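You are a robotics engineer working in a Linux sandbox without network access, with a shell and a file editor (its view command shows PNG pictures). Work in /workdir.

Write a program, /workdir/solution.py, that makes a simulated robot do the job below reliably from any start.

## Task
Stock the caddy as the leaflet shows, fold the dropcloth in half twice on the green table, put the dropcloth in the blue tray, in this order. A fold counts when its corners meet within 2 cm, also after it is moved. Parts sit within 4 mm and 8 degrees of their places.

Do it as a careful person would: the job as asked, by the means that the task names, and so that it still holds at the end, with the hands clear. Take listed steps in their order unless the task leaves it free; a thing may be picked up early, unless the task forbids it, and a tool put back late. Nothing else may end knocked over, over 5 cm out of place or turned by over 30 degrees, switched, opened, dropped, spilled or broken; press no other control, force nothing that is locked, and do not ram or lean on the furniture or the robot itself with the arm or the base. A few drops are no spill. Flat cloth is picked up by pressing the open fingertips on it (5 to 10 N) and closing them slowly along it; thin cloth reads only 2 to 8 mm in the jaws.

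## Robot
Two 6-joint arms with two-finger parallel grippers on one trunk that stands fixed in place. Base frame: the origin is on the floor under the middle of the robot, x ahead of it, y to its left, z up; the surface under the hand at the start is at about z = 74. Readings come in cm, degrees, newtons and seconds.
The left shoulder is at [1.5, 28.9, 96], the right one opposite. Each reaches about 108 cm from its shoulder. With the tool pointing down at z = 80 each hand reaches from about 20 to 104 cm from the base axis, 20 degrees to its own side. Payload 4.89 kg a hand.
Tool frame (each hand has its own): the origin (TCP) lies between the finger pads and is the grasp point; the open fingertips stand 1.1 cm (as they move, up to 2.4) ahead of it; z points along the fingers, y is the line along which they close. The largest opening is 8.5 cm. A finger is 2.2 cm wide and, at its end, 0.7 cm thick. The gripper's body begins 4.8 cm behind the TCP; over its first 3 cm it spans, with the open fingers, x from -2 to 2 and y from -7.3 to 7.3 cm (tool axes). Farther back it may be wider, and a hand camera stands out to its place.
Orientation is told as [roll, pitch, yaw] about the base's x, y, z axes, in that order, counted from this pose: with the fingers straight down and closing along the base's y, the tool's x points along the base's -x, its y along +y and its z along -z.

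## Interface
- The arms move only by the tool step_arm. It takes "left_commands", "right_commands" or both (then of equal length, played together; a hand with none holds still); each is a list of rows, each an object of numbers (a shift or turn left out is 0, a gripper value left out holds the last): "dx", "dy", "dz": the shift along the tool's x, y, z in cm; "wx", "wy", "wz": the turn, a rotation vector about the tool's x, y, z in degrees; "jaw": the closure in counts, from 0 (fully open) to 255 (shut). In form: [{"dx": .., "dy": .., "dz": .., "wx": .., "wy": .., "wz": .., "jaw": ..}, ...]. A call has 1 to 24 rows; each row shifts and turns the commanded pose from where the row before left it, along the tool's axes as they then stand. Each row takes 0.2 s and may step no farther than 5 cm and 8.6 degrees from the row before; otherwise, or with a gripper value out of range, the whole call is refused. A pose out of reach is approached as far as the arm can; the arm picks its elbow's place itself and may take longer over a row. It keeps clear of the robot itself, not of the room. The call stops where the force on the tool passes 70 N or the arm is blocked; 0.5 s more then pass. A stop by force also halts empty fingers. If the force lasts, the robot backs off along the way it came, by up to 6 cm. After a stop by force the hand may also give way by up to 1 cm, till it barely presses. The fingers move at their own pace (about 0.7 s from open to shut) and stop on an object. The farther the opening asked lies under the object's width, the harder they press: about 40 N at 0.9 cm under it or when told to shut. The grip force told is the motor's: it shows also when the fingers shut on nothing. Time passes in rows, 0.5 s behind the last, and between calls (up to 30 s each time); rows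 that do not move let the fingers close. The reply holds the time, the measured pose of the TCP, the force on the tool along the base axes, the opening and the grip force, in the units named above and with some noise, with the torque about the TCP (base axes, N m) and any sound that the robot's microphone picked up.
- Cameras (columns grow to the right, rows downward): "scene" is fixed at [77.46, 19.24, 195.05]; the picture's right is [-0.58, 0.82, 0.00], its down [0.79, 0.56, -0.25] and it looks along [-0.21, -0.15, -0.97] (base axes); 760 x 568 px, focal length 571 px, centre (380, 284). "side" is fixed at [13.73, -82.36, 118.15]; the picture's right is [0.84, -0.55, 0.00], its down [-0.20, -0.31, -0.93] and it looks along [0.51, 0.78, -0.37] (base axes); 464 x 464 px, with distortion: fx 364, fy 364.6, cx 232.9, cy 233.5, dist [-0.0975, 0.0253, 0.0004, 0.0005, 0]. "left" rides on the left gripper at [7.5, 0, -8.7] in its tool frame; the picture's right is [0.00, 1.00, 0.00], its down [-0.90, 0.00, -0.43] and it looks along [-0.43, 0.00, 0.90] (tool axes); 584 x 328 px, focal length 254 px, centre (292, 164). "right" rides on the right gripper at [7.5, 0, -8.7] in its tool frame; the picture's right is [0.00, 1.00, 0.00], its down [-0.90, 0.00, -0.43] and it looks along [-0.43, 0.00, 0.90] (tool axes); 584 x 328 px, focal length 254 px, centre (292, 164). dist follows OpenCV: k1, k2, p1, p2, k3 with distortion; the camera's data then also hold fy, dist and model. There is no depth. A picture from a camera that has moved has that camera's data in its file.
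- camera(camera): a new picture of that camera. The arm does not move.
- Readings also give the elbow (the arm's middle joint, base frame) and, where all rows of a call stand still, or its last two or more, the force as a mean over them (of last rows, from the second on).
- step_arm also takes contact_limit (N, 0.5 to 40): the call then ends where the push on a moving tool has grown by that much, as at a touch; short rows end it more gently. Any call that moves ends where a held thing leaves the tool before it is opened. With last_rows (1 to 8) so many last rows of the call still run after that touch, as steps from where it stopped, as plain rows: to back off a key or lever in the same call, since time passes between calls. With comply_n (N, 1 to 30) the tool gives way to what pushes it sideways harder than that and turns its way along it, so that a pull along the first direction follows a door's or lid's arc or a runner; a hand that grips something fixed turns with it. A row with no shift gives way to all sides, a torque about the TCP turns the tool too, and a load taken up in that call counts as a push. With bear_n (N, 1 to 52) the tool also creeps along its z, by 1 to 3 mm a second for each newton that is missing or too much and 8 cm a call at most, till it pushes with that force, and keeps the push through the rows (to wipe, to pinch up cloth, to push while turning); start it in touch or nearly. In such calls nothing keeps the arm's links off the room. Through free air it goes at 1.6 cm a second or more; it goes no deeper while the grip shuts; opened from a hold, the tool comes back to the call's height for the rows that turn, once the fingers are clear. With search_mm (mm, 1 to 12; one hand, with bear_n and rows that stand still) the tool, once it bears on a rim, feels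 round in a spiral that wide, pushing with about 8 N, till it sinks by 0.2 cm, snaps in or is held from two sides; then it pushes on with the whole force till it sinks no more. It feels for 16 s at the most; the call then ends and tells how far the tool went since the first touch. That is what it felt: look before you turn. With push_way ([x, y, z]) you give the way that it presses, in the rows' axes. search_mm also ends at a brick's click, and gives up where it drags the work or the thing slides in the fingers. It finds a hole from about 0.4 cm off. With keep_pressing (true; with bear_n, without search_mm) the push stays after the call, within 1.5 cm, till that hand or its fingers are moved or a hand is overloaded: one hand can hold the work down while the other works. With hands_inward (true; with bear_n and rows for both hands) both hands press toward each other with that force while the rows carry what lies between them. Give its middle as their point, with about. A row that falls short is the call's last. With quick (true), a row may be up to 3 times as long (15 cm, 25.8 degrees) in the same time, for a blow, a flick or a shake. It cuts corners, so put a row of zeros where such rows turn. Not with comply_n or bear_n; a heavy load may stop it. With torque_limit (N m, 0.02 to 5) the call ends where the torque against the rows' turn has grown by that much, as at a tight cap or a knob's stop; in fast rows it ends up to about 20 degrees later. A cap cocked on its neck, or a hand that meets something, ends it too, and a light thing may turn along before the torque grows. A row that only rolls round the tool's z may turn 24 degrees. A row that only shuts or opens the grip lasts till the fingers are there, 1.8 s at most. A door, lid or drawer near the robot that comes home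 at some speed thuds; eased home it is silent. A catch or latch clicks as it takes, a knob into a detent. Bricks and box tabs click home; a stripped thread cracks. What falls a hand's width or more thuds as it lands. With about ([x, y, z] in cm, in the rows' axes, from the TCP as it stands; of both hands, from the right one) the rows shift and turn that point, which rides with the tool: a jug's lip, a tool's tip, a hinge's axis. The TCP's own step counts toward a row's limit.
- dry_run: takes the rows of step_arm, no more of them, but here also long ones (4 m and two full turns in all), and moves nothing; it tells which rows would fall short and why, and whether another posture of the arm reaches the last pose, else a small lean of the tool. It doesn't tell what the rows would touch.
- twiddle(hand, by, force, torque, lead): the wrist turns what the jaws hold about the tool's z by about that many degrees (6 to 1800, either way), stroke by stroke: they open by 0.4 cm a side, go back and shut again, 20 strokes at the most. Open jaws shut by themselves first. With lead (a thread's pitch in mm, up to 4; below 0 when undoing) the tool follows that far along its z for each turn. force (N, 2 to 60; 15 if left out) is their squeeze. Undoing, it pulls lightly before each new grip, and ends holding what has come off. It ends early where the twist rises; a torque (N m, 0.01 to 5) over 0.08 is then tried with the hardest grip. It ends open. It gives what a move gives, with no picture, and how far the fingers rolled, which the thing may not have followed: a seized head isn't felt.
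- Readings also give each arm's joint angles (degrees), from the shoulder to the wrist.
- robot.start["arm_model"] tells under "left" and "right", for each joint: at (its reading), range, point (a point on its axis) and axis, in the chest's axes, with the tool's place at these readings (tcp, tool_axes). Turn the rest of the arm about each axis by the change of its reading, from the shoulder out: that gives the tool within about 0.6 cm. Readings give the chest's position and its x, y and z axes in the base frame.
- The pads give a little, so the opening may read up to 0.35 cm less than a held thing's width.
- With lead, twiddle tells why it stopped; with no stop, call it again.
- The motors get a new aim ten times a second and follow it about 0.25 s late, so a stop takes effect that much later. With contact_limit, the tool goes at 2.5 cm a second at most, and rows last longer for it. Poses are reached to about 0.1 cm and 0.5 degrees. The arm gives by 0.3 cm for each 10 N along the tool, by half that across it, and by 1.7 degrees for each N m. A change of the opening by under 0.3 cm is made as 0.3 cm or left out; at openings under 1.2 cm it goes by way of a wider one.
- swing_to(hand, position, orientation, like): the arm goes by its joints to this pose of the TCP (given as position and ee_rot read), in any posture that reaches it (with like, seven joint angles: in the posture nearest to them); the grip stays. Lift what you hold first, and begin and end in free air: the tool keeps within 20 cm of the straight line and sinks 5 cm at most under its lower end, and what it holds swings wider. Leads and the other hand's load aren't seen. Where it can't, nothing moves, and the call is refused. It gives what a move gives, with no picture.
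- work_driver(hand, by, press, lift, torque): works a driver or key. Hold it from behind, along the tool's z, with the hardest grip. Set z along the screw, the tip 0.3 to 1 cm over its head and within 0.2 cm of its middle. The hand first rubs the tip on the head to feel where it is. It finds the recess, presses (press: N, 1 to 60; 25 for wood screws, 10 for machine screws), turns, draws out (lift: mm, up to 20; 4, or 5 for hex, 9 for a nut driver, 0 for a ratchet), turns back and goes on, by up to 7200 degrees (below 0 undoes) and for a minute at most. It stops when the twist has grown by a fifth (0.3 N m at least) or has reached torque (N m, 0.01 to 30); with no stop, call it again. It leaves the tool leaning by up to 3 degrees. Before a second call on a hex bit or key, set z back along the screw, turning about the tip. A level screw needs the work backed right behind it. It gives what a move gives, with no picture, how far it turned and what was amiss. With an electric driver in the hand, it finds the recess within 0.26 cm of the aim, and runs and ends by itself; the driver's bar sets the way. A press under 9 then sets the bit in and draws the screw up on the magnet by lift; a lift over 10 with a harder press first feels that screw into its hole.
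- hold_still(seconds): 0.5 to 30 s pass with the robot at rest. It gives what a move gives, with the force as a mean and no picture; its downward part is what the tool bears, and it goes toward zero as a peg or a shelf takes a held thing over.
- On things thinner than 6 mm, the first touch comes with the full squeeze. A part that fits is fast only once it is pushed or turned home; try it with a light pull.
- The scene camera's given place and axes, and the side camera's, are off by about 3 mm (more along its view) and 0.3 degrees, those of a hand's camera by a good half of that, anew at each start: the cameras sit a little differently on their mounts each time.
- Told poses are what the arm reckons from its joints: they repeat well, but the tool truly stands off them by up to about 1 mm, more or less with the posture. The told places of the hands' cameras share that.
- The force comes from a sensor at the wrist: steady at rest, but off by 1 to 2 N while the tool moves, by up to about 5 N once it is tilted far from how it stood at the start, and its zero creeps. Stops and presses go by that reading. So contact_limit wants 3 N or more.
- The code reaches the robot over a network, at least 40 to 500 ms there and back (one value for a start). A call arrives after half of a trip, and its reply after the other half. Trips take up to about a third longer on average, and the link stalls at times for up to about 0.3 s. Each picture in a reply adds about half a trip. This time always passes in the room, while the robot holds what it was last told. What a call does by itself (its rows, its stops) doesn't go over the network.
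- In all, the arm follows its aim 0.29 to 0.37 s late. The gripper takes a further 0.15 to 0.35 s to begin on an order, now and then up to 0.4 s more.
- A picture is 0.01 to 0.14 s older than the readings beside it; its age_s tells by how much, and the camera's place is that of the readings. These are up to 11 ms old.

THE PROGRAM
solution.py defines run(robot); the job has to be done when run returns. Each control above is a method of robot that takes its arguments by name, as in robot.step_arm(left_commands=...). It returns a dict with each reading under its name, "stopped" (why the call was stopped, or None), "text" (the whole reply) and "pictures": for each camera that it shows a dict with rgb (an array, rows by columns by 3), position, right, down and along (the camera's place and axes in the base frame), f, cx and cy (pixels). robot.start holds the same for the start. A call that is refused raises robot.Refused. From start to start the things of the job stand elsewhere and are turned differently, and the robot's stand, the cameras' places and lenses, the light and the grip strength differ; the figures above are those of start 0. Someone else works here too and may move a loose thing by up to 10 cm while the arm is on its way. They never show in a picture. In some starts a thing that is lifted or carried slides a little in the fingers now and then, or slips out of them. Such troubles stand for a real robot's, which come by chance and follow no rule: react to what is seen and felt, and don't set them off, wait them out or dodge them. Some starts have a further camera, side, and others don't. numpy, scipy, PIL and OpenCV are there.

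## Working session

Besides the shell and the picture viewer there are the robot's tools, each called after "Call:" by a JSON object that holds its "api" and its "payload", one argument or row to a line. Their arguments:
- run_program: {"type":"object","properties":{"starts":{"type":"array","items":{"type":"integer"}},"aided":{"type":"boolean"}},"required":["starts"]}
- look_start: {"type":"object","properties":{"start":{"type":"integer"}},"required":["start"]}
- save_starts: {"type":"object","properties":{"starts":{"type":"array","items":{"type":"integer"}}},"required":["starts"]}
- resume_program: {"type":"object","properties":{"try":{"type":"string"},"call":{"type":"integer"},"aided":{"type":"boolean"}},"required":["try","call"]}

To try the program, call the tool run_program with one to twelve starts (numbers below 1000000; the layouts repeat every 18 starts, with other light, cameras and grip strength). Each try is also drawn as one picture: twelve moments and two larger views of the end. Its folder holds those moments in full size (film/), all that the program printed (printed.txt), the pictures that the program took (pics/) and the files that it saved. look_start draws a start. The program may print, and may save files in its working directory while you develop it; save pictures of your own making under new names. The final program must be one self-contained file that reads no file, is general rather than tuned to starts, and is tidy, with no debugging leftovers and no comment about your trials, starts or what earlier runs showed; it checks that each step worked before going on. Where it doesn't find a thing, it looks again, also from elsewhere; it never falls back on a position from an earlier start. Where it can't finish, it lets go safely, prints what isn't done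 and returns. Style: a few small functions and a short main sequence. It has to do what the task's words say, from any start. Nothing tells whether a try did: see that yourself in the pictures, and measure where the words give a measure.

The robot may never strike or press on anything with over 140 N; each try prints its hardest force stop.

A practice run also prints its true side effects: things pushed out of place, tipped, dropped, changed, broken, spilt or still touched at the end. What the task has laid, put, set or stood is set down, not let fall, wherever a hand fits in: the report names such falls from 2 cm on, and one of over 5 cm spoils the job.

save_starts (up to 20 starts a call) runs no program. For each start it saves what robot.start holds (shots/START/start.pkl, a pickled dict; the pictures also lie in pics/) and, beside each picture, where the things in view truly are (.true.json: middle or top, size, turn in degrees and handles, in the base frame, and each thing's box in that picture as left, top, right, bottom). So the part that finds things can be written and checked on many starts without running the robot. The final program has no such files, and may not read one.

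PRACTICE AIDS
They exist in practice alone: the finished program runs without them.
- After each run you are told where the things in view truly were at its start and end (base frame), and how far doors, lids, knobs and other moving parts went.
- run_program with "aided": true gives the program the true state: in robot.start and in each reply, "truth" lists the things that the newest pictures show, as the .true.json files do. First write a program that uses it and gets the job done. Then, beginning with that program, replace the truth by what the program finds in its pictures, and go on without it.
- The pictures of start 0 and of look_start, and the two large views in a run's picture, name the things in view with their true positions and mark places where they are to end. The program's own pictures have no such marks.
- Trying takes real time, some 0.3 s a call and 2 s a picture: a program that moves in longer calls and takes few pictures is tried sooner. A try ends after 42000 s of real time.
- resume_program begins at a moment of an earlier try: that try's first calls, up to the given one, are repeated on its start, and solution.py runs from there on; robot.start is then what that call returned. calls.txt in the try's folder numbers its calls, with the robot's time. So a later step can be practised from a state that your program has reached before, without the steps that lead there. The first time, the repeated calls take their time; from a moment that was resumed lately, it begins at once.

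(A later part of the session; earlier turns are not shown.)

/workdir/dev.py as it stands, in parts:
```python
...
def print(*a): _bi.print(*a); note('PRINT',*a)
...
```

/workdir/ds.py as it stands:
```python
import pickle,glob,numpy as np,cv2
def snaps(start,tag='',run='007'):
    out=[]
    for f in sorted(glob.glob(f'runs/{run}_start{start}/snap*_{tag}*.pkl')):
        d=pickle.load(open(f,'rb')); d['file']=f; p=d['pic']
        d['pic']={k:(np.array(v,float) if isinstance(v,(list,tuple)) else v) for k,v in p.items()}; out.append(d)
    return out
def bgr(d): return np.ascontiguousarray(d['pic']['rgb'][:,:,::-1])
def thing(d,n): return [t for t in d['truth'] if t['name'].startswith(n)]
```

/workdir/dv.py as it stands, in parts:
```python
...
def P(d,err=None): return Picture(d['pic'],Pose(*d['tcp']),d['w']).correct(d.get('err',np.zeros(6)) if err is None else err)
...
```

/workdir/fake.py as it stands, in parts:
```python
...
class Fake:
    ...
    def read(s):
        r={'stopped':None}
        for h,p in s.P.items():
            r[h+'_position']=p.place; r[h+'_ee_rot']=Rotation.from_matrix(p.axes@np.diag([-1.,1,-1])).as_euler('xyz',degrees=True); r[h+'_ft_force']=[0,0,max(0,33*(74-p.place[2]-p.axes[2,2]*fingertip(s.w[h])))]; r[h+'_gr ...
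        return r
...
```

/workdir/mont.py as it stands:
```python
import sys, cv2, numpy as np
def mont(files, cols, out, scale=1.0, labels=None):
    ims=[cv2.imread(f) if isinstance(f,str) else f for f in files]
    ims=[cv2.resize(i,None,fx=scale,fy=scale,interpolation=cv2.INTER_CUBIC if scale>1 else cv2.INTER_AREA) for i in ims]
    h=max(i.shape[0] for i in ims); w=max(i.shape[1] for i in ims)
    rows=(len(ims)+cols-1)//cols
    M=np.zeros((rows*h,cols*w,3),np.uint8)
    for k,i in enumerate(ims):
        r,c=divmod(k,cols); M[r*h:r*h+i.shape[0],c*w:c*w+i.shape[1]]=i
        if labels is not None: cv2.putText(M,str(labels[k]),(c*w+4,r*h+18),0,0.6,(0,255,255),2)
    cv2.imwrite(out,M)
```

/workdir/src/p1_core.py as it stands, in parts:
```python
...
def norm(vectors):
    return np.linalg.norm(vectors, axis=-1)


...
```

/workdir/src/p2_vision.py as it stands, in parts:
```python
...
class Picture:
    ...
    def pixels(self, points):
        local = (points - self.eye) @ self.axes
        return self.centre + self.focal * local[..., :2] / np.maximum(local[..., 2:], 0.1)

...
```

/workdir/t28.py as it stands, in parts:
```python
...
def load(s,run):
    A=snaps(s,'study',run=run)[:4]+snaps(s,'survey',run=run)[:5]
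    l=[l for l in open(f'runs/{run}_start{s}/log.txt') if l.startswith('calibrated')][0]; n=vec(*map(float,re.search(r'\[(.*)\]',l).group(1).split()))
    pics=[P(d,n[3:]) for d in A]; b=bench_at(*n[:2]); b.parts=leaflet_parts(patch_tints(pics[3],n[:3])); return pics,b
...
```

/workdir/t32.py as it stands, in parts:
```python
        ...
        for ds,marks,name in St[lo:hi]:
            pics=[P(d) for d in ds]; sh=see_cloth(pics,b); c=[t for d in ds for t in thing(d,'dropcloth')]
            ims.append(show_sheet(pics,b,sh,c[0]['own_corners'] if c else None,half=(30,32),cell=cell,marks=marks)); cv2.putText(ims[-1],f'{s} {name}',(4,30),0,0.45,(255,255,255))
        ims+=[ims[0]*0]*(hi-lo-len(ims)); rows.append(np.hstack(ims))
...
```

View /workdir/v/a.png

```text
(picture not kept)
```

```bash
cd /workdir; python3 t32.py 016 0-8 0.28 76 81 82 78 74; for s in 76 81 82; do echo == $s; grep -E "^(V |PLAN|PINCH|RELEASE|PRINT|hem|rect|SCORE|VARIANT|CLOTH)" runs/016_start$s/log.txt | sed 's/  */ /g; s/\[ /[/g; s/sides.*//; s/_plans//' | awk '/folding/{f=1} f||/^V /' | head -20 | cut -c1-230; done
```

```text
== 76
V 4 {'force1': 8, 'force2': 8, 'force3': 10, 'w1': 6.2, 'w2': 5.5, 'w3': 6.5, 'tilt': 45, 'flat_tilt': 0, 'land': 1.8, 'drag': 1, 'inset': 1.8}
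PLAN folding ([60.71 33.27] [61.28 3.62]) -91.09 29.66 ([0. 1.] [52. 18.32] 45) ([66.63 20.06 77.55] [37.37 20.06 77.55])
PINCH ((l [60.71 33.27] [1. 0.02] 0.29 4.70) (r [61.28 3.62] [1. 0.02] 0.29 3.70))
CLOTH pinched ((73.50 0.60 77.40) (38.90 1.00 74.90) (38.10 36.00 74.40) (73.10 29.70 74.30)) 0.73 78.10 
CLOTH hung ((34.30 -6.40 75.70) (35.70 -6.50 75.60) (69.70 -2.70 75.90) (67.90 -5.90 75.60)) 0.10 100.70 
RELEASE ((l [66.63 18.32] 1.80 0.29) (r [37.37 18.32] 1.80 0.29))
CLOTH held ((33.70 -4.20 74.10) (36.60 -4.40 74.20) (69.70 -1.70 74.10) (68.60 -5.00 74.10)) 0.48 77.10 
CLOTH seen ((33.80 -4.30 74.10) (36.70 -4.40 74.10) (69.70 -1.70 74.10) (68.60 -5.00 74.10)) 0.49 75.80 
CLOTH F1 ((33.80 -4.30 74.10) (36.70 -4.40 74.10) (69.70 -1.70 74.10) (68.60 -5.00 74.10)) 0.49 75.80 
SCORE F1 pairs [2.9 2.9 3.48 3.48] all 35.99
rectangle [[33.53 -4.77]
PLAN folding ([52.19 17.12] [51.93 -3.41]) 0.72 20.53 ([1. 0.] [56. 15.92] 45) ([57.75 25.99 77.55] [57.75 5.85 77.55])
PINCH ((l [52.19 17.12] [1. -0.01] 0.52 16.60) (r [51.93 -3.41] [1. -0.01] 0.68 6.40))
CLOTH pinched ((36.30 -4.30 74.10) (38.60 -4.50 74.10) (66.90 -1.60 74.10) (65.90 -4.80 74.10)) 0.43 78.80 
CLOTH hung ((38.00 3.80 76.10) (38.40 3.50 76.60) (39.60 6.10 75.90) (43.90 5.70 78.60)) 0.08 93.70 
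RELEASE ((l [56. 25.99] 1.80 0.52) (r [56. 5.85] 1.80 0.64))
CLOTH held ((40.40 3.20 74.40) (40.70 3.00 74.10) (41.40 6.20 74.30) (48.80 4.20 74.50)) 0.25 77.50 
CLOTH seen ((40.30 3.20 74.40) (40.60 3.00 74.10) (41.40 6.20 74.30) (48.80 4.20 74.50)) 0.26 76.60 
CLOTH F2 ((40.30 3.20 74.40) (40.60 3.00 74.10) (41.40 6.20 74.30) (48.80 4.20 74.50)) 0.26 76.60 
SCORE F2 pairs [0.47 0.47 3.2 7.67] all 8.56
== 81
V 9 {'force1': 8, 'force2': 8, 'force3': 10, 'w1': 4.8, 'w2': 6.5, 'w3': 6.5, 'tilt': 45, 'flat_tilt': 0, 'land': 2.8, 'drag': 1, 'inset': 1.8}
PLAN folding ([70.71 21.26] [71.06 -9.34]) -90.66 30.61 ([0. 1.] [55.97 9.17] 45) ([71.07 10.92 78.55] [40.86 10.92 78.55])
PINCH ((l [70.71 21.26] [1. 0.01] 0.23 39.30) (r [71.06 -9.34] [1. 0.01] 0.23 38.70))
CLOTH pinched ((76.70 -10.90 74.30) (48.10 -11.70 74.10) (47.30 23.50 74.10) (81.70 23.80 74.20)) 0.75 78.00 
CLOTH hung ((37.80 -17.10 76.00) (39.20 -16.70 76.10) (73.90 -16.90 75.70) (72.80 -17.50 76.00)) 0.07 101.30 
RELEASE ((l [71.07 9.17] 2.80 0.23) (r [40.86 9.17] 2.80 0.23))
CLOTH held ((37.40 -14.20 74.70) (38.70 -13.90 74.40) (73.90 -14.30 74.10) (72.90 -14.50 74.20)) 0.50 77.90 
CLOTH seen ((37.40 -14.20 74.70) (38.70 -13.90 74.40) (73.90 -14.30 74.10) (72.90 -14.50 74.20)) 0.51 75.80 
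CLOTH F1 ((37.40 -14.20 74.70) (38.70 -13.90 74.40) (73.90 -14.30 74.10) (72.90 -14.50 74.20)) 0.51 75.80 
SCORE F1 pairs [1.37 1.37 1.02 1.02] all 36.51
rectangle [[37.69 -14.67]
PLAN folding ([55.87 8.2 ] [55.83 -13.01]) 0.12 21.21 ([1. 0.] [59.47 4.5 ] 45) ([61.21 14.91 78.55] [61.21 -5.91 78.55])
PINCH ((l [55.87 8.2 ] [1. -0.] 0.41 38.90) (r [55.83 -13.01] [1. -0.] 1.19 34.90))
CLOTH pinched ((39.90 -14.30 74.80) (40.70 -14.00 74.40) (71.40 -14.00 74.10) (69.70 -14.10 74.30)) 0.44 78.50 
CLOTH hung ((39.90 -6.70 75.00) (41.10 -0.20 74.80) (51.70 -0.30 74.10) (44.80 -7.20 77.20)) 0.13 93.50 
RELEASE ((l [59.47 14.91] 2.80 0.35) (r [59.47 -5.91] 2.80 1.19))
CLOTH held ((43.30 -6.80 74.10) (41.10 0.30 74.70) (52.00 -0.60 74.10) (47.60 -7.20 74.10)) 0.26 78.60 
CLOTH seen ((42.90 -6.70 74.10) (41.10 0.40 74.80) (51.90 -0.60 74.10) (47.50 -7.20 74.10)) 0.26 77.90 
CLOTH F2 ((42.90 -6.70 74.10) (41.10 0.40 74.80) (51.90 -0.60 74.10) (47.50 -7.20 74.10)) 0.26 77.90 
SCORE F2 pairs [4.63 7.36 7.93 4.63] all 10.87
== 82
V 10 {'force1': 8, 'force2': 8, 'force3': 10, 'w1': 6.2, 'w2': 6.5, 'w3': 6.5, 'tilt': 15, 'flat_tilt': 0, 'land': 2.8, 'drag': 1, 'inset': 1.8}
PLAN folding ([72.2 20.71] [75.74 -10.81]) -96.40 31.72 ([0. 1.] [60.9 8.42] 15) ([76.56 9.06 79.19] [45.24 9.06 79.19])
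PINCH ((l [72.2 20.71] [0.99 0.11] 0.29 12.20) (r [75.74 -10.81] [0.99 0.11] 0.29 7.90))
CLOTH pinched ((85.40 23.90 74.30) (49.90 19.80 75.50) (53.20 -15.30 74.10) (88.90 -9.50 74.30)) 0.80 78.10 
CLOTH hung ((78.90 -18.60 76.10) (78.40 -15.00 75.70) (43.20 -15.90 74.80) (44.70 -17.20 75.20)) 0.09 101.00 
RELEASE ((l [76.56 8.42] 2.80 0.29) (r [45.44 8.38] 2.79 0.29))
CLOTH held ((78.70 -14.80 74.10) (78.10 -11.20 74.10) (43.10 -14.30 74.20) (43.90 -15.00 74.10)) 0.48 78.50 
CLOTH seen ((78.70 -14.80 74.10) (78.10 -11.20 74.10) (43.10 -14.30 74.20) (43.90 -15.10 74.10)) 0.50 76.00 
CLOTH F1 ((78.70 -14.80 74.10) (78.10 -11.20 74.10) (43.10 -14.30 74.20) (43.90 -15.10 74.10)) 0.50 76.00 
SCORE F1 pairs [3.65 3.65 1.14 1.14] all 35.60
rectangle [[43.6 9.88]
PLAN folding ([61.16 7.58] [61.36 -13.42]) -0.53 20.99 ([1. 0.] [64.4 2. ] 15) ([65.04 12.3 79.19] [65.04 -8.29 79.19])
PINCH ((l [61.16 7.58] [1. 0.01] 0.77 7.10) (r [61.36 -13.42] [1. 0.01] 0.33 33.30))
CLOTH pinched ((75.30 -15.60 74.10) (75.30 -11.50 74.10) (45.80 -14.20 74.40) (47.80 -15.10 74.10)) 0.42 78.30 
CLOTH hung ((49.40 -10.70 77.50) (59.40 5.20 74.10) (48.90 -4.70 74.50) (46.90 -9.20 77.20)) 0.15 93.00 
RELEASE ((l [64.4 12.3] 2.80 0.77) (r [64.4 -8.29] 2.80 0.33))
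CLOTH held ((55.50 -10.90 74.10) (61.00 5.50 74.10) (47.80 -3.70 74.20) (50.50 -9.60 74.10)) 0.24 78.70 
CLOTH seen ((55.40 -10.90 74.10) (61.00 5.50 74.10) (47.80 -3.80 74.20) (50.30 -9.70 74.10)) 0.27 78.40 
CLOTH F2 ((55.40 -10.90 74.10) (61.00 5.50 74.10) (47.80 -3.80 74.20) (50.30 -9.70 74.10)) 0.27 78.40 
SCORE F2 pairs [5.24 16.15 6.41 5.24] all 18.59
```

View /workdir/v/a.png

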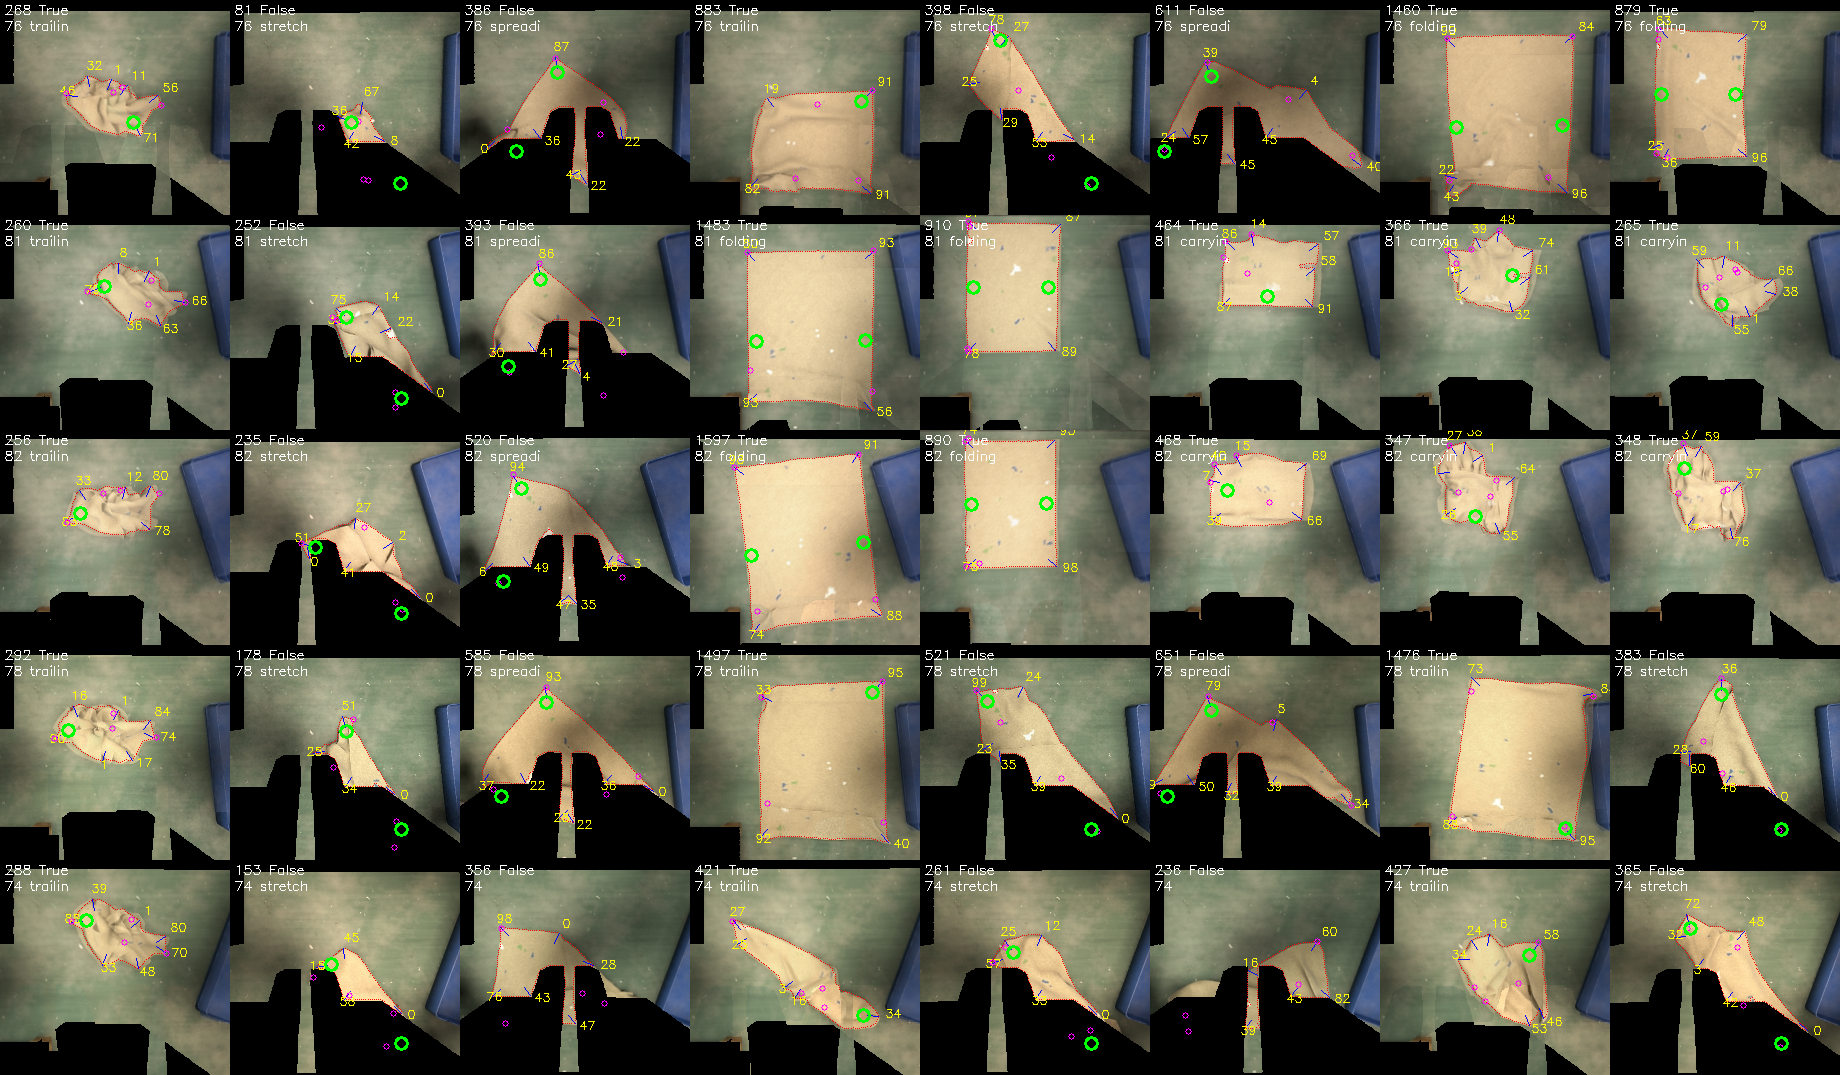

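```bash
cd /workdir; cat > t33.py <<'E'
import re,sys,numpy as np
np.set_printoptions(precision=0,suppress=True,linewidth=200)
run=sys.argv[1]
num=lambda s:list(map(float,re.findall(r'-?\d+\.?\d*',s)))
for s in sys.argv[2:]:
    L=open(f'runs/{run}_start{s}/log.txt').read().split('\n'); pos={}; w={}; out=[]; plan=''; tt=None
    for l in L:
        if l.startswith('  >'):
            p=l.split(); h=p[2]; a=re.findall(r'\[([^\]]*)\]',l); pos[h]=np.array(num(a[0]))-(0,0,2.4); w[h]=float(p[p.index('w')+1]); tt=p[p.index('t')+1:p.index('t')+3]
        elif l.startswith('STOCKED'): out.append(f'stocked@{tt}')
        elif l.startswith('PLAN'): plan=l.split()[1][:3]
        elif l.startswith('CLOTH hung') and plan in('tra','str','spr'):
            c=np.array(num(l[:l.index('))')])).reshape(4,3); o=plan
            for h in ('l','r') if plan!='tra' else 'l':
                d=np.sort(np.linalg.norm(c-pos[h],axis=1)); o+=f' {h}{w[h]:.1f}'+str(d.round().astype(int)).replace('  ',' ').replace('[ ','[')
            out.append(('\n   ' if plan=='tra' else '')+o)
        elif l.startswith('PRINT open'): out.append('X:'+l.split()[5][:5])
    print(s,*out,'end',tt)
E
python3 t33.py 016 66 67 68 69 70 72 73 74 76 78 81 82
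```

```text
66 stocked@['328.0', '1054'] 
   tra l1.0[13 18 45 47] X:cloth 
   tra l0.5[3 27 36 46] str l0.5[3 27 35 40] r1.4[10 19 33 40] X:next 
   tra l0.5[2 13 29 40] str l0.5[1 13 27 32] r0.3[4 8 27 34] X:is 
   tra l0.5[4 27 46 55] str l0.5[3 26 46 49] r0.3[3 22 46 47] X:next end ['739.7', '5213']
67 stocked@['293.5', '957'] 
   tra l0.3[7 10 42 45] str l0.3[11 13 37 39] r0.2[12 20 27 34] X:next 
   tra l0.3[9 21 42 47] str l0.3[8 20 38 41] r0.3[4 25 29 40] spr l0.4[13 15 21 31] r0.3[3 23 25 36] 
   tra l0.4[8 26 26 34] X:is 
   tra l0.2[12 27 33 40] str l0.2[12 27 31 31] r0.3[8 23 32 34] spr l0.4[1 5 23 26] r0.3[8 25 26 38] end ['651.8', '4774']
68 stocked@['336.4', '1134'] 
   tra l0.2[7 30 36 50] str l0.2[7 30 32 34] r0.3[15 17 18 33] X:next 
   tra l0.3[3 29 33 49] str l0.3[3 28 35 38] r0.3[18 27 29 38] spr l0.2[2 13 29 35] r0.3[18 25 29 32] 
   tra l0.6[3 5 28 32] X:is 
   tra l0.6[12 13 22 31] X:is end ['641.3', '4336']
69 stocked@['235.3', '730'] 
   tra l0.2[7 30 38 49] str l0.3[8 31 33 33] r0.5[5 17 25 29] spr l0.6[2 21 26 27] r0.4[5 17 24 34] 
   tra l0.7[3 27 27 40] X:is 
   tra l0.4[10 12 14 29] X:cloth 
   tra l0.3[4 5 8 17] X:cloth end ['493.5', '3360']
70 stocked@['364.4', '1201'] 
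   tra l0.4[4 11 40 42] str l0.4[5 11 26 38] r0.7[4 19 23 30] X:next 
   tra l0.7[3 27 32 47] str l0.7[3 28 34 38] r0.2[1 30 37 43] X:next X:cloth X:cloth end ['625.7', '3607']
72 stocked@['358.2', '1127'] 
   tra l0.2[8 30 39 50] str l0.2[8 29 38 42] r0.2[1 30 43 45] X:next 
   tra l0.2[2 28 46 56] str l0.2[2 28 45 47] r0.2[1 29 38 48] X:next 
   tra l0.2[2 29 45 55] str l0.2[2 28 44 47] r0.1[3 31 38 47] X:cloth 
   tra l0.4[5 23 37 48] str l0.4[5 22 36 39] r0.2[2 19 30 38] X:next end ['758.9', '4876']
73 stocked@['384.8', '1246'] 
   tra l0.5[1 12 41 42] str l0.5[1 12 28 32] r0.4[8 11 30 35] X:next 
   tra l0.2[1 26 50 58] str l0.2[1 25 47 56] r0.2[2 28 47 54] X:is 
   tra l0.2[5 26 45 53] str l0.2[5 27 44 44] r0.2[2 15 45 46] X:next 
   tra l0.3[3 27 44 55] str l0.3[2 28 44 46] r0.3[1 25 44 45] X:next end ['839.7', '5592']
74 stocked@['394.5', '1274'] 
   tra l0.3[11 15 41 44] str l0.3[10 14 33 42] r0.2[4 22 25 30] X:is 
   tra l0.2[14 19 44 47] str l0.2[13 19 37 37] r0.4[2 6 29 41] X:next 
   tra l0.2[3 29 43 54] str l0.2[3 29 44 46] r0.3[4 13 44 45] X:next X:cloth end ['714.4', '4325']
76 stocked@['376.3', '1324'] 
   tra l0.5[15 20 38 38] str l0.5[18 19 32 36] r0.4[8 25 30 31] spr l0.2[1 19 28 29] r0.4[8 26 30 41] 
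   tra l0.2[2 29 48 57] str l0.2[2 29 47 51] r0.2[2 31 43 49] spr l0.2[2 25 44 50] r0.2[2 27 43 54] end ['778.6', '5168']
78 stocked@['343.0', '1109'] 
   tra l0.2[3 12 43 45] str l0.2[3 12 38 42] r0.2[7 32 33 39] spr l0.2[2 30 45 52] r0.2[7 31 41 54] 
   tra l0.1[2 30 48 58] str l0.2[2 28 47 50] r0.1[2 29 36 49] spr l0.2[2 27 46 54] r0.1[2 29 47 58] 
   tra l0.4[1 27 45 53] str l0.4[1 29 44 44] r0.3[2 27 27 44] X:next 
   tra l0.2[2 31 43 55] str l0.1[2 30 41 46] r0.2[2 31 35 45] spr l0.2[2 24 46 50] r0.2[3 26 43 55] end ['830.3', '5563']
81 stocked@['317.7', '1038'] 
   tra l0.3[3 11 42 42] str l0.3[3 11 31 40] r0.3[2 29 30 34] spr l0.2[2 28 46 53] r0.3[2 27 42 53] end ['635.5', '4157']
82 stocked@['361.6', '1198'] 
   tra l0.3[3 11 43 43] str l0.3[3 11 35 42] r0.2[2 29 31 36] spr l0.2[2 27 46 55] r0.2[2 29 46 54] end ['695.9', '4197']
```

View /workdir/runs/016_start81/film.png

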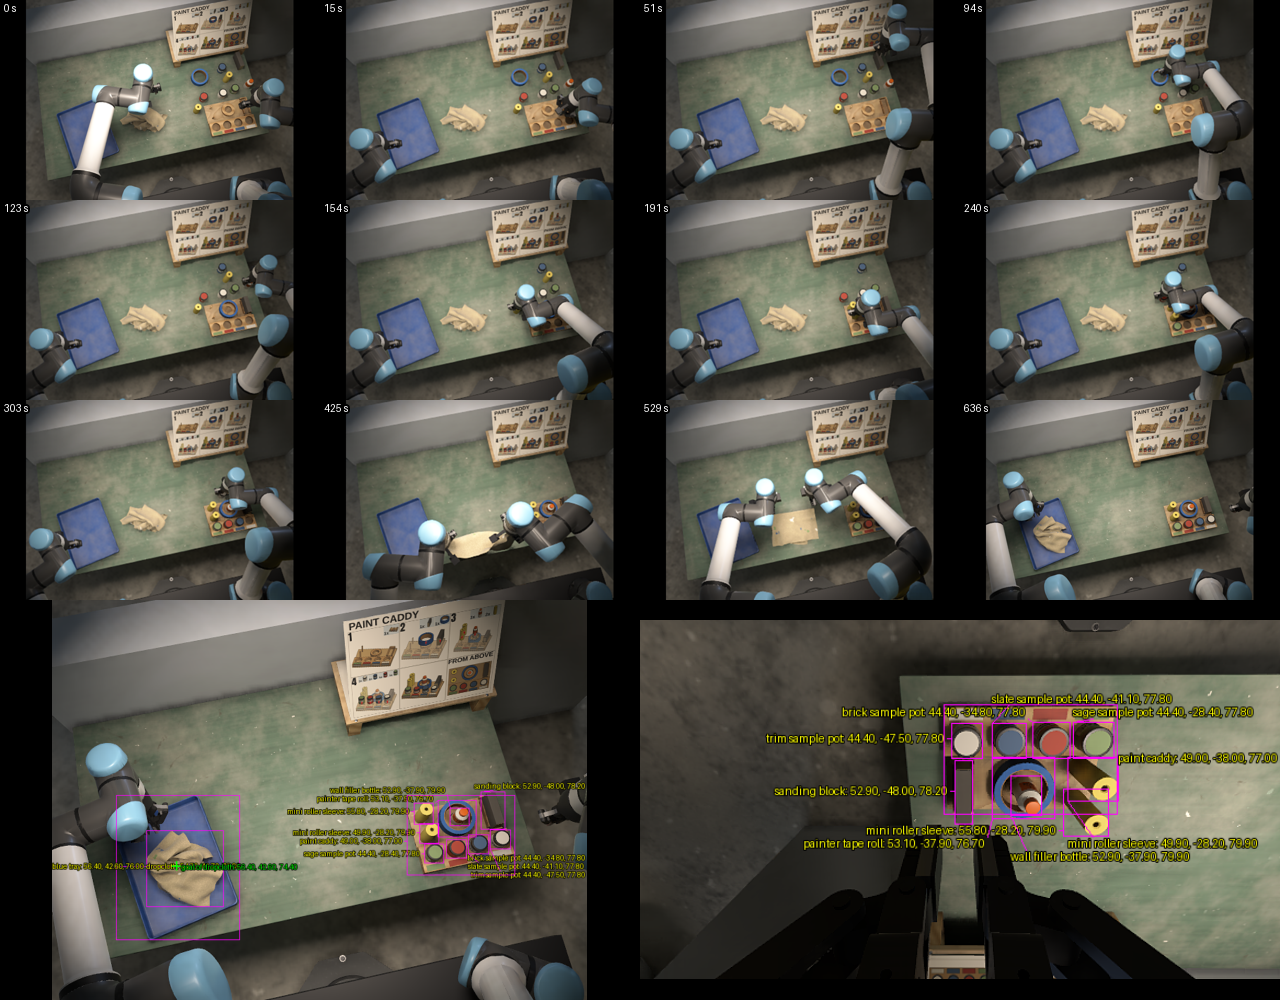

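```bash
cd /workdir; for s in 81 82; do grep -nE "snap|^PLAN" runs/016_start$s/log.txt | awk '/folding/{f=1} f' | head -28 | cut -c1-40 | tr '\n' ' ' | sed 's/  */ /g'; echo; done; cat > t34.py <<'E'
exec(open('dv.py').read())
import sys,re
ims=[]
for a in sys.argv[3:]:
    s,ns=a.split(':')
    for n in ns.split(','):
        f=glob.glob(f'runs/{sys.argv[1]}_start{s}/snap{int(n):03d}*.pkl')[0]; d=pickle.load(open(f,'rb')); im=bgr(d); p=P(d)
        im=cv2.resize(im[:,92:492],None,fx=1.1,fy=1.1,interpolation=cv2.INTER_CUBIC)
        for t in thing(d,'dropcloth'):
            for q in t['own_corners']:
                u,v=p.pixels(np.array([q]))[0]; cv2.circle(im,(int((u-92)*1.1),int(v*1.1)),4,(255,0,255),1)
        cv2.putText(im,'%s %s %s %s w%.2f'%(s,n,d['tag'],d['hand'][0],d['w']),(4,14),0,0.5,(255,255,255)); ims.append(im)
n=int(sys.argv[2])
while len(ims)%n: ims.append(ims[0]*0)
cv2.imwrite('v/a.png',np.vstack([np.hstack(ims[i:i+n]) for i in range(0,len(ims),n)]))
E
```

```text
310:PLAN folding_plans ([70.71 21.26] [7 313: snap 61 take_hold l 314: snap 62 take_hold r 326: snap 63 take_hold l 327: snap 64 take_hold r 331: snap 65 handle l 332: snap 66 handle r 337: snap 67 let_go_of_cloth l 338: snap 68 let_go_of_cloth r 346: snap 69 look_down l 347: snap 70 look_down r 351: snap 71 look_down l 352: snap 72 look_down r 355: snap 73 look_down l 356: snap 74 look_down r 365:PLAN folding_plans ([55.87 8.2 ] [ 368: snap 75 take_hold l 369: snap 76 take_hold r 381: snap 77 take_hold l 382: snap 78 take_hold r 386: snap 79 handle l 387: snap 80 handle r 392: snap 81 let_go_of_cloth l 393: snap 82 let_go_of_cloth r 401: snap 83 look_down l 402: snap 84 look_down r 413:PLAN carrying_plans ([58.28 5.04]) 415: snap 85 take_hold l 
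335:PLAN folding_plans ([72.2 20.71] [ 338: snap 67 take_hold l 339: snap 68 take_hold r 349: snap 69 take_hold l 350: snap 70 take_hold r 354: snap 71 handle l 355: snap 72 handle r 360: snap 73 let_go_of_cloth l 361: snap 74 let_go_of_cloth r 369: snap 75 look_down l 370: snap 76 look_down r 375: snap 77 look_down l 376: snap 78 look_down r 379: snap 79 look_down l 380: snap 80 look_down r 389:PLAN folding_plans ([61.16 7.58] [ 392: snap 81 take_hold l 393: snap 82 take_hold r 403: snap 83 take_hold l 404: snap 84 take_hold r 408: snap 85 handle l 409: snap 86 handle r 414: snap 87 let_go_of_cloth l 415: snap 88 let_go_of_cloth r 423: snap 89 look_down l 424: snap 90 look_down r 435:PLAN carrying_plans ([57.48 -6.21]) 437: snap 91 take_hold l 
```

```bash
cd /workdir; python3 t34.py 016 4 81:62,64,66,68,76,78,80,82 82:82,84,86,88 81:75,77,79,81
```

```text
(no output)
```

View /workdir/v/a.png

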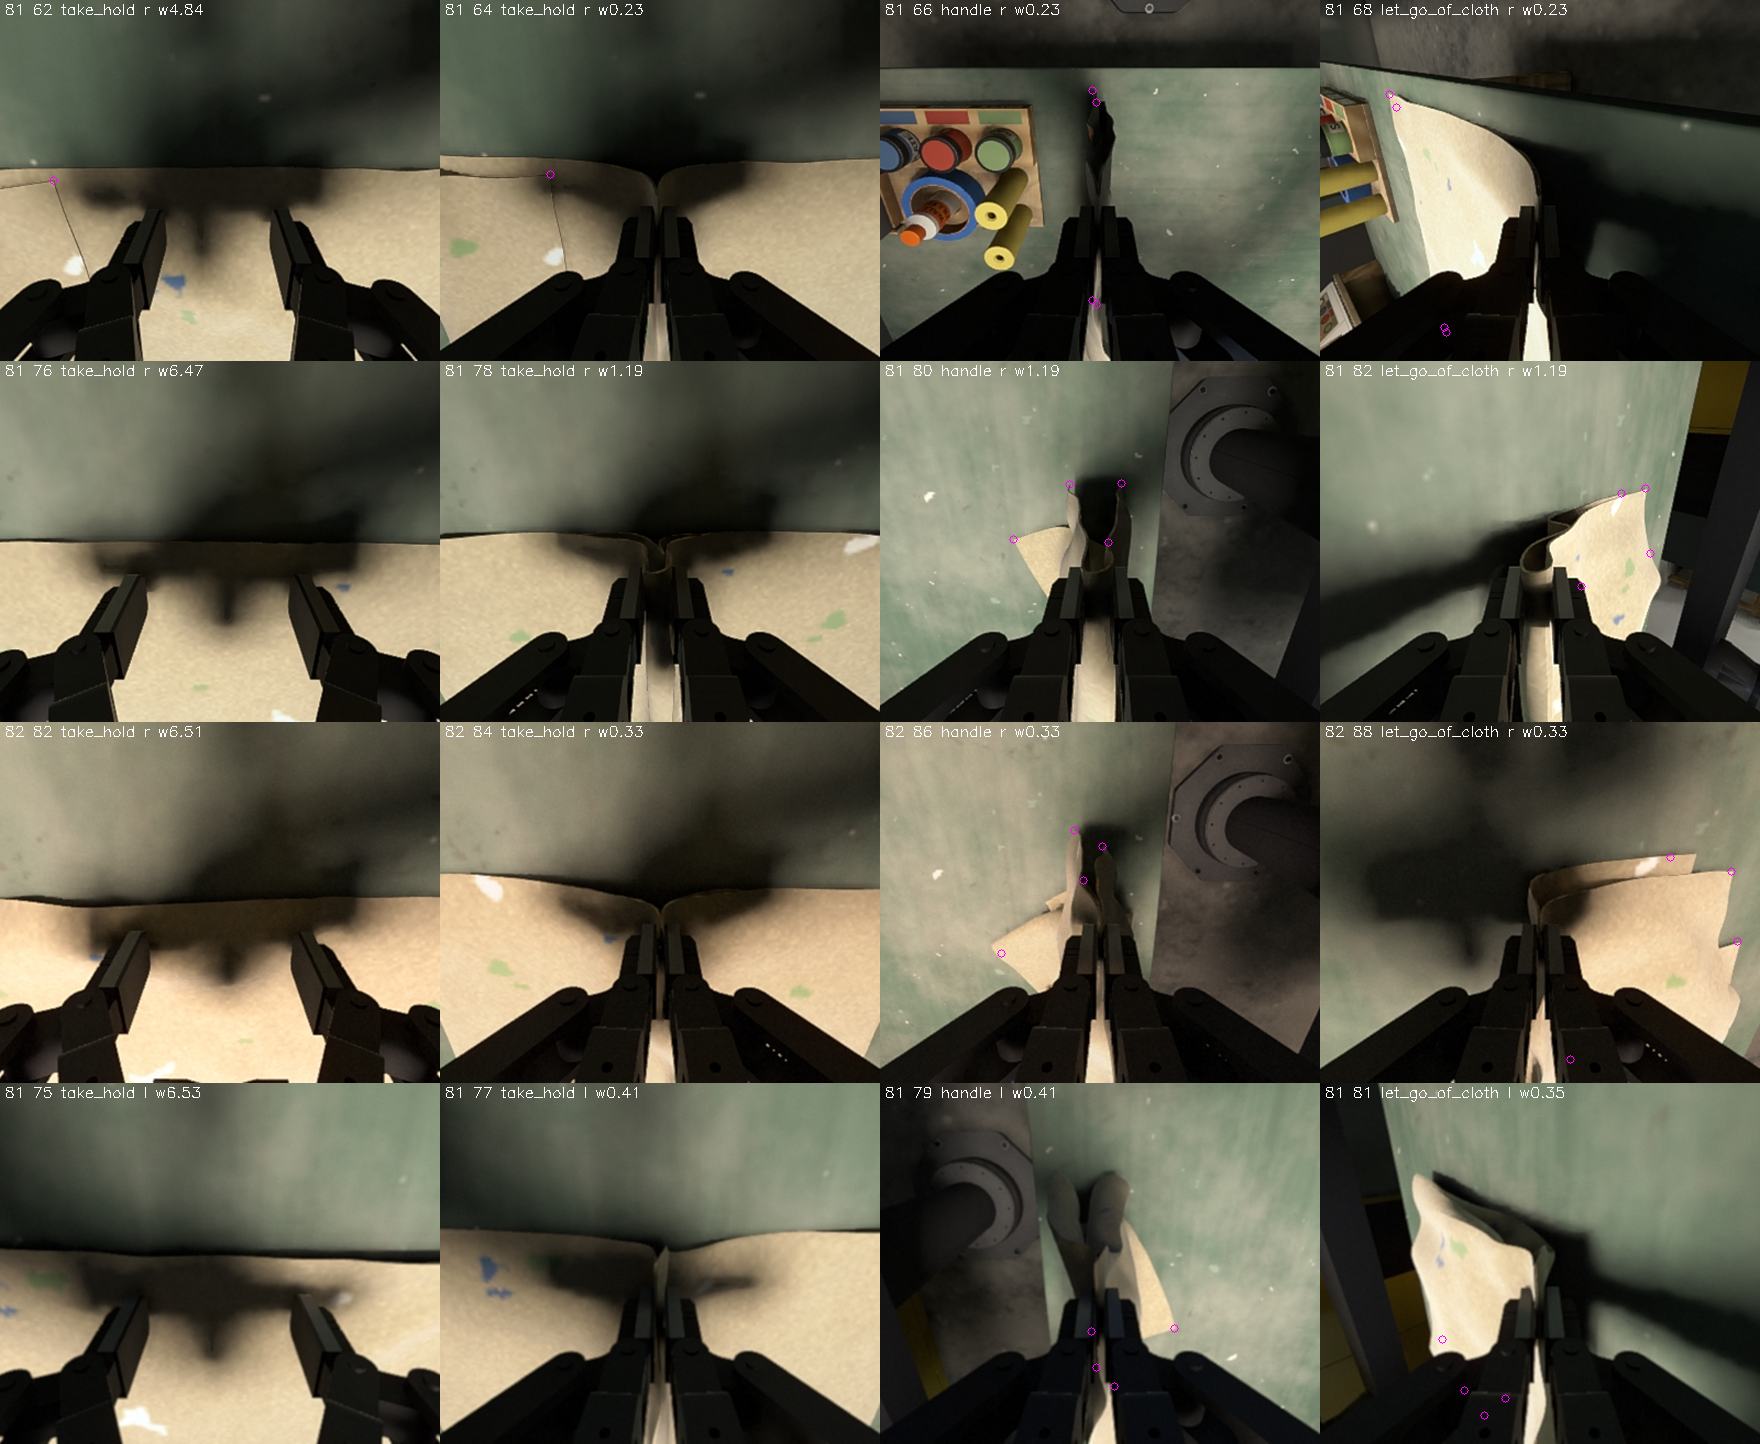

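```bash
cd /workdir; for s in 76 81; do grep -E "snap|^PLAN|^VARIANT|^PINCH|^CLOTH (hung|held|pinched|C)" runs/016_start$s/log.txt | awk '/VARIANT/{f=1} f' | head -26 | sed 's/  */ /g; s/sides.*//' | cut -c1-150 | awk '/snap/{printf "%s%s ",$2,substr($3,1,4); next} {print}'; echo; done
```

```text
VARIANT [0. 1.] -0.50
PLAN carrying_plans ([49.02 25.5 ]) 0 0.00 ([-0.01 1. ] [49.94 20.51] 32) ([49.93 21.81 77.89])
97take PINCH ((l [49.02 25.5 ] [ 0.01 -1. ] 1.33 20.30))
98take CLOTH pinched ((39.90 2.50 74.30) (40.20 2.30 74.10) (41.00 5.40 74.30) (48.60 3.10 74.60)) 0.22 79.70 
99hand CLOTH hung ((44.90 -2.10 76.80) (49.30 2.30 74.10) (48.50 8.60 75.70) (48.30 0.70 74.10)) 0.12 99.40 
100let_ CLOTH held ((43.30 6.50 74.10) (48.20 4.30 74.10) (49.10 10.70 74.20) (48.60 2.30 74.60)) 0.22 79.40 
101look 102look CLOTH C0 ((43.30 6.50 74.10) (48.20 4.30 74.10) (49.10 10.70 74.20) (48.60 2.30 74.60)) 0.22 79.20 
VARIANT [ 0. -1.] 1.20
PLAN carrying_plans ([51.4 2.74]) 0 0.00 ([-0.04 1. ] [49.87 17.69] 32) ([49.82 19. 77.89])
103take PINCH ((l [51.4 2.74] [-0.04 1. ] 0.40 7.60))
104take CLOTH pinched ((41.70 8.00 74.20) (47.60 8.40 74.10) (49.90 13.70 74.30) (48.20 5.50 74.40)) 0.20 79.70 
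105hand CLOTH hung ((48.00 -4.90 82.30) (47.00 -3.10 88.60) (53.20 -0.50 79.80) (49.30 -3.90 85.30)) 0.13 96.50 
106let_ CLOTH held ((39.50 6.70 74.70) (45.70 13.40 77.30) (51.90 4.10 77.10) (52.90 7.40 79.10)) 0.18 80.40 
107look 108look CLOTH C1 ((39.50 7.40 74.60) (45.00 14.10 77.90) (52.10 3.80 76.90) (53.90 7.30 78.80)) 0.19 79.90 

VARIANT [1. 0.] -0.50
PLAN carrying_plans ([58.28 5.04]) 0 0.00 ([ 1. -0.06] [59.09 2.3 ] 32) ([60.4 2.21 78.89])
85take PINCH ((l [58.28 5.04] [-1. 0.06] 0.29 38.70))
86take CLOTH pinched ((42.50 -7.30 74.10) (40.50 -0.10 74.70) (51.70 -0.60 74.10) (47.70 -7.40 74.10)) 0.23 79.40 
87hand CLOTH hung ((41.20 -4.70 75.40) (37.80 5.00 74.40) (45.00 -2.40 74.10) (43.10 -3.90 74.70)) 0.13 92.70 
88let_ CLOTH held ((45.70 -8.70 74.10) (40.00 5.50 74.50) (45.40 -2.30 74.10) (49.20 -6.40 74.10)) 0.21 79.10 
89look 90look CLOTH C0 ((45.60 -8.90 74.10) (39.90 5.50 74.60) (45.30 -2.30 74.10) (49.30 -6.40 74.10)) 0.21 79.00 
VARIANT [0. 1.] 1.20
PLAN carrying_plans ([52.66 9.23]) 0 0.00 ([-0.11 -0.99] [55.65 -0.34] 32) ([55.5 -1.64 78.89])
91take PINCH ((l [52.66 9.23] [-0.11 -0.99] 0.61 29.50))
92take CLOTH pinched ((45.20 -11.10 74.10) (39.50 2.40 74.80) (44.90 -5.40 74.10) (49.50 -8.50 74.10)) 0.20 80.60 
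93hand CLOTH hung ((51.10 10.20 75.30) (47.20 19.70 83.80) (53.90 4.80 74.10) (56.00 1.20 74.40)) 0.15 95.40 
94let_ CLOTH held ((50.80 7.30 75.20) (51.80 7.70 74.10) (53.10 2.70 74.10) (55.80 -1.20 74.30)) 0.15 82.70 
95look 96look CLOTH C1 ((50.80 7.20 74.70) (51.80 7.70 74.10) (53.10 2.70 74.10) (55.90 -1.10 74.60)) 0.16 82.70 
```

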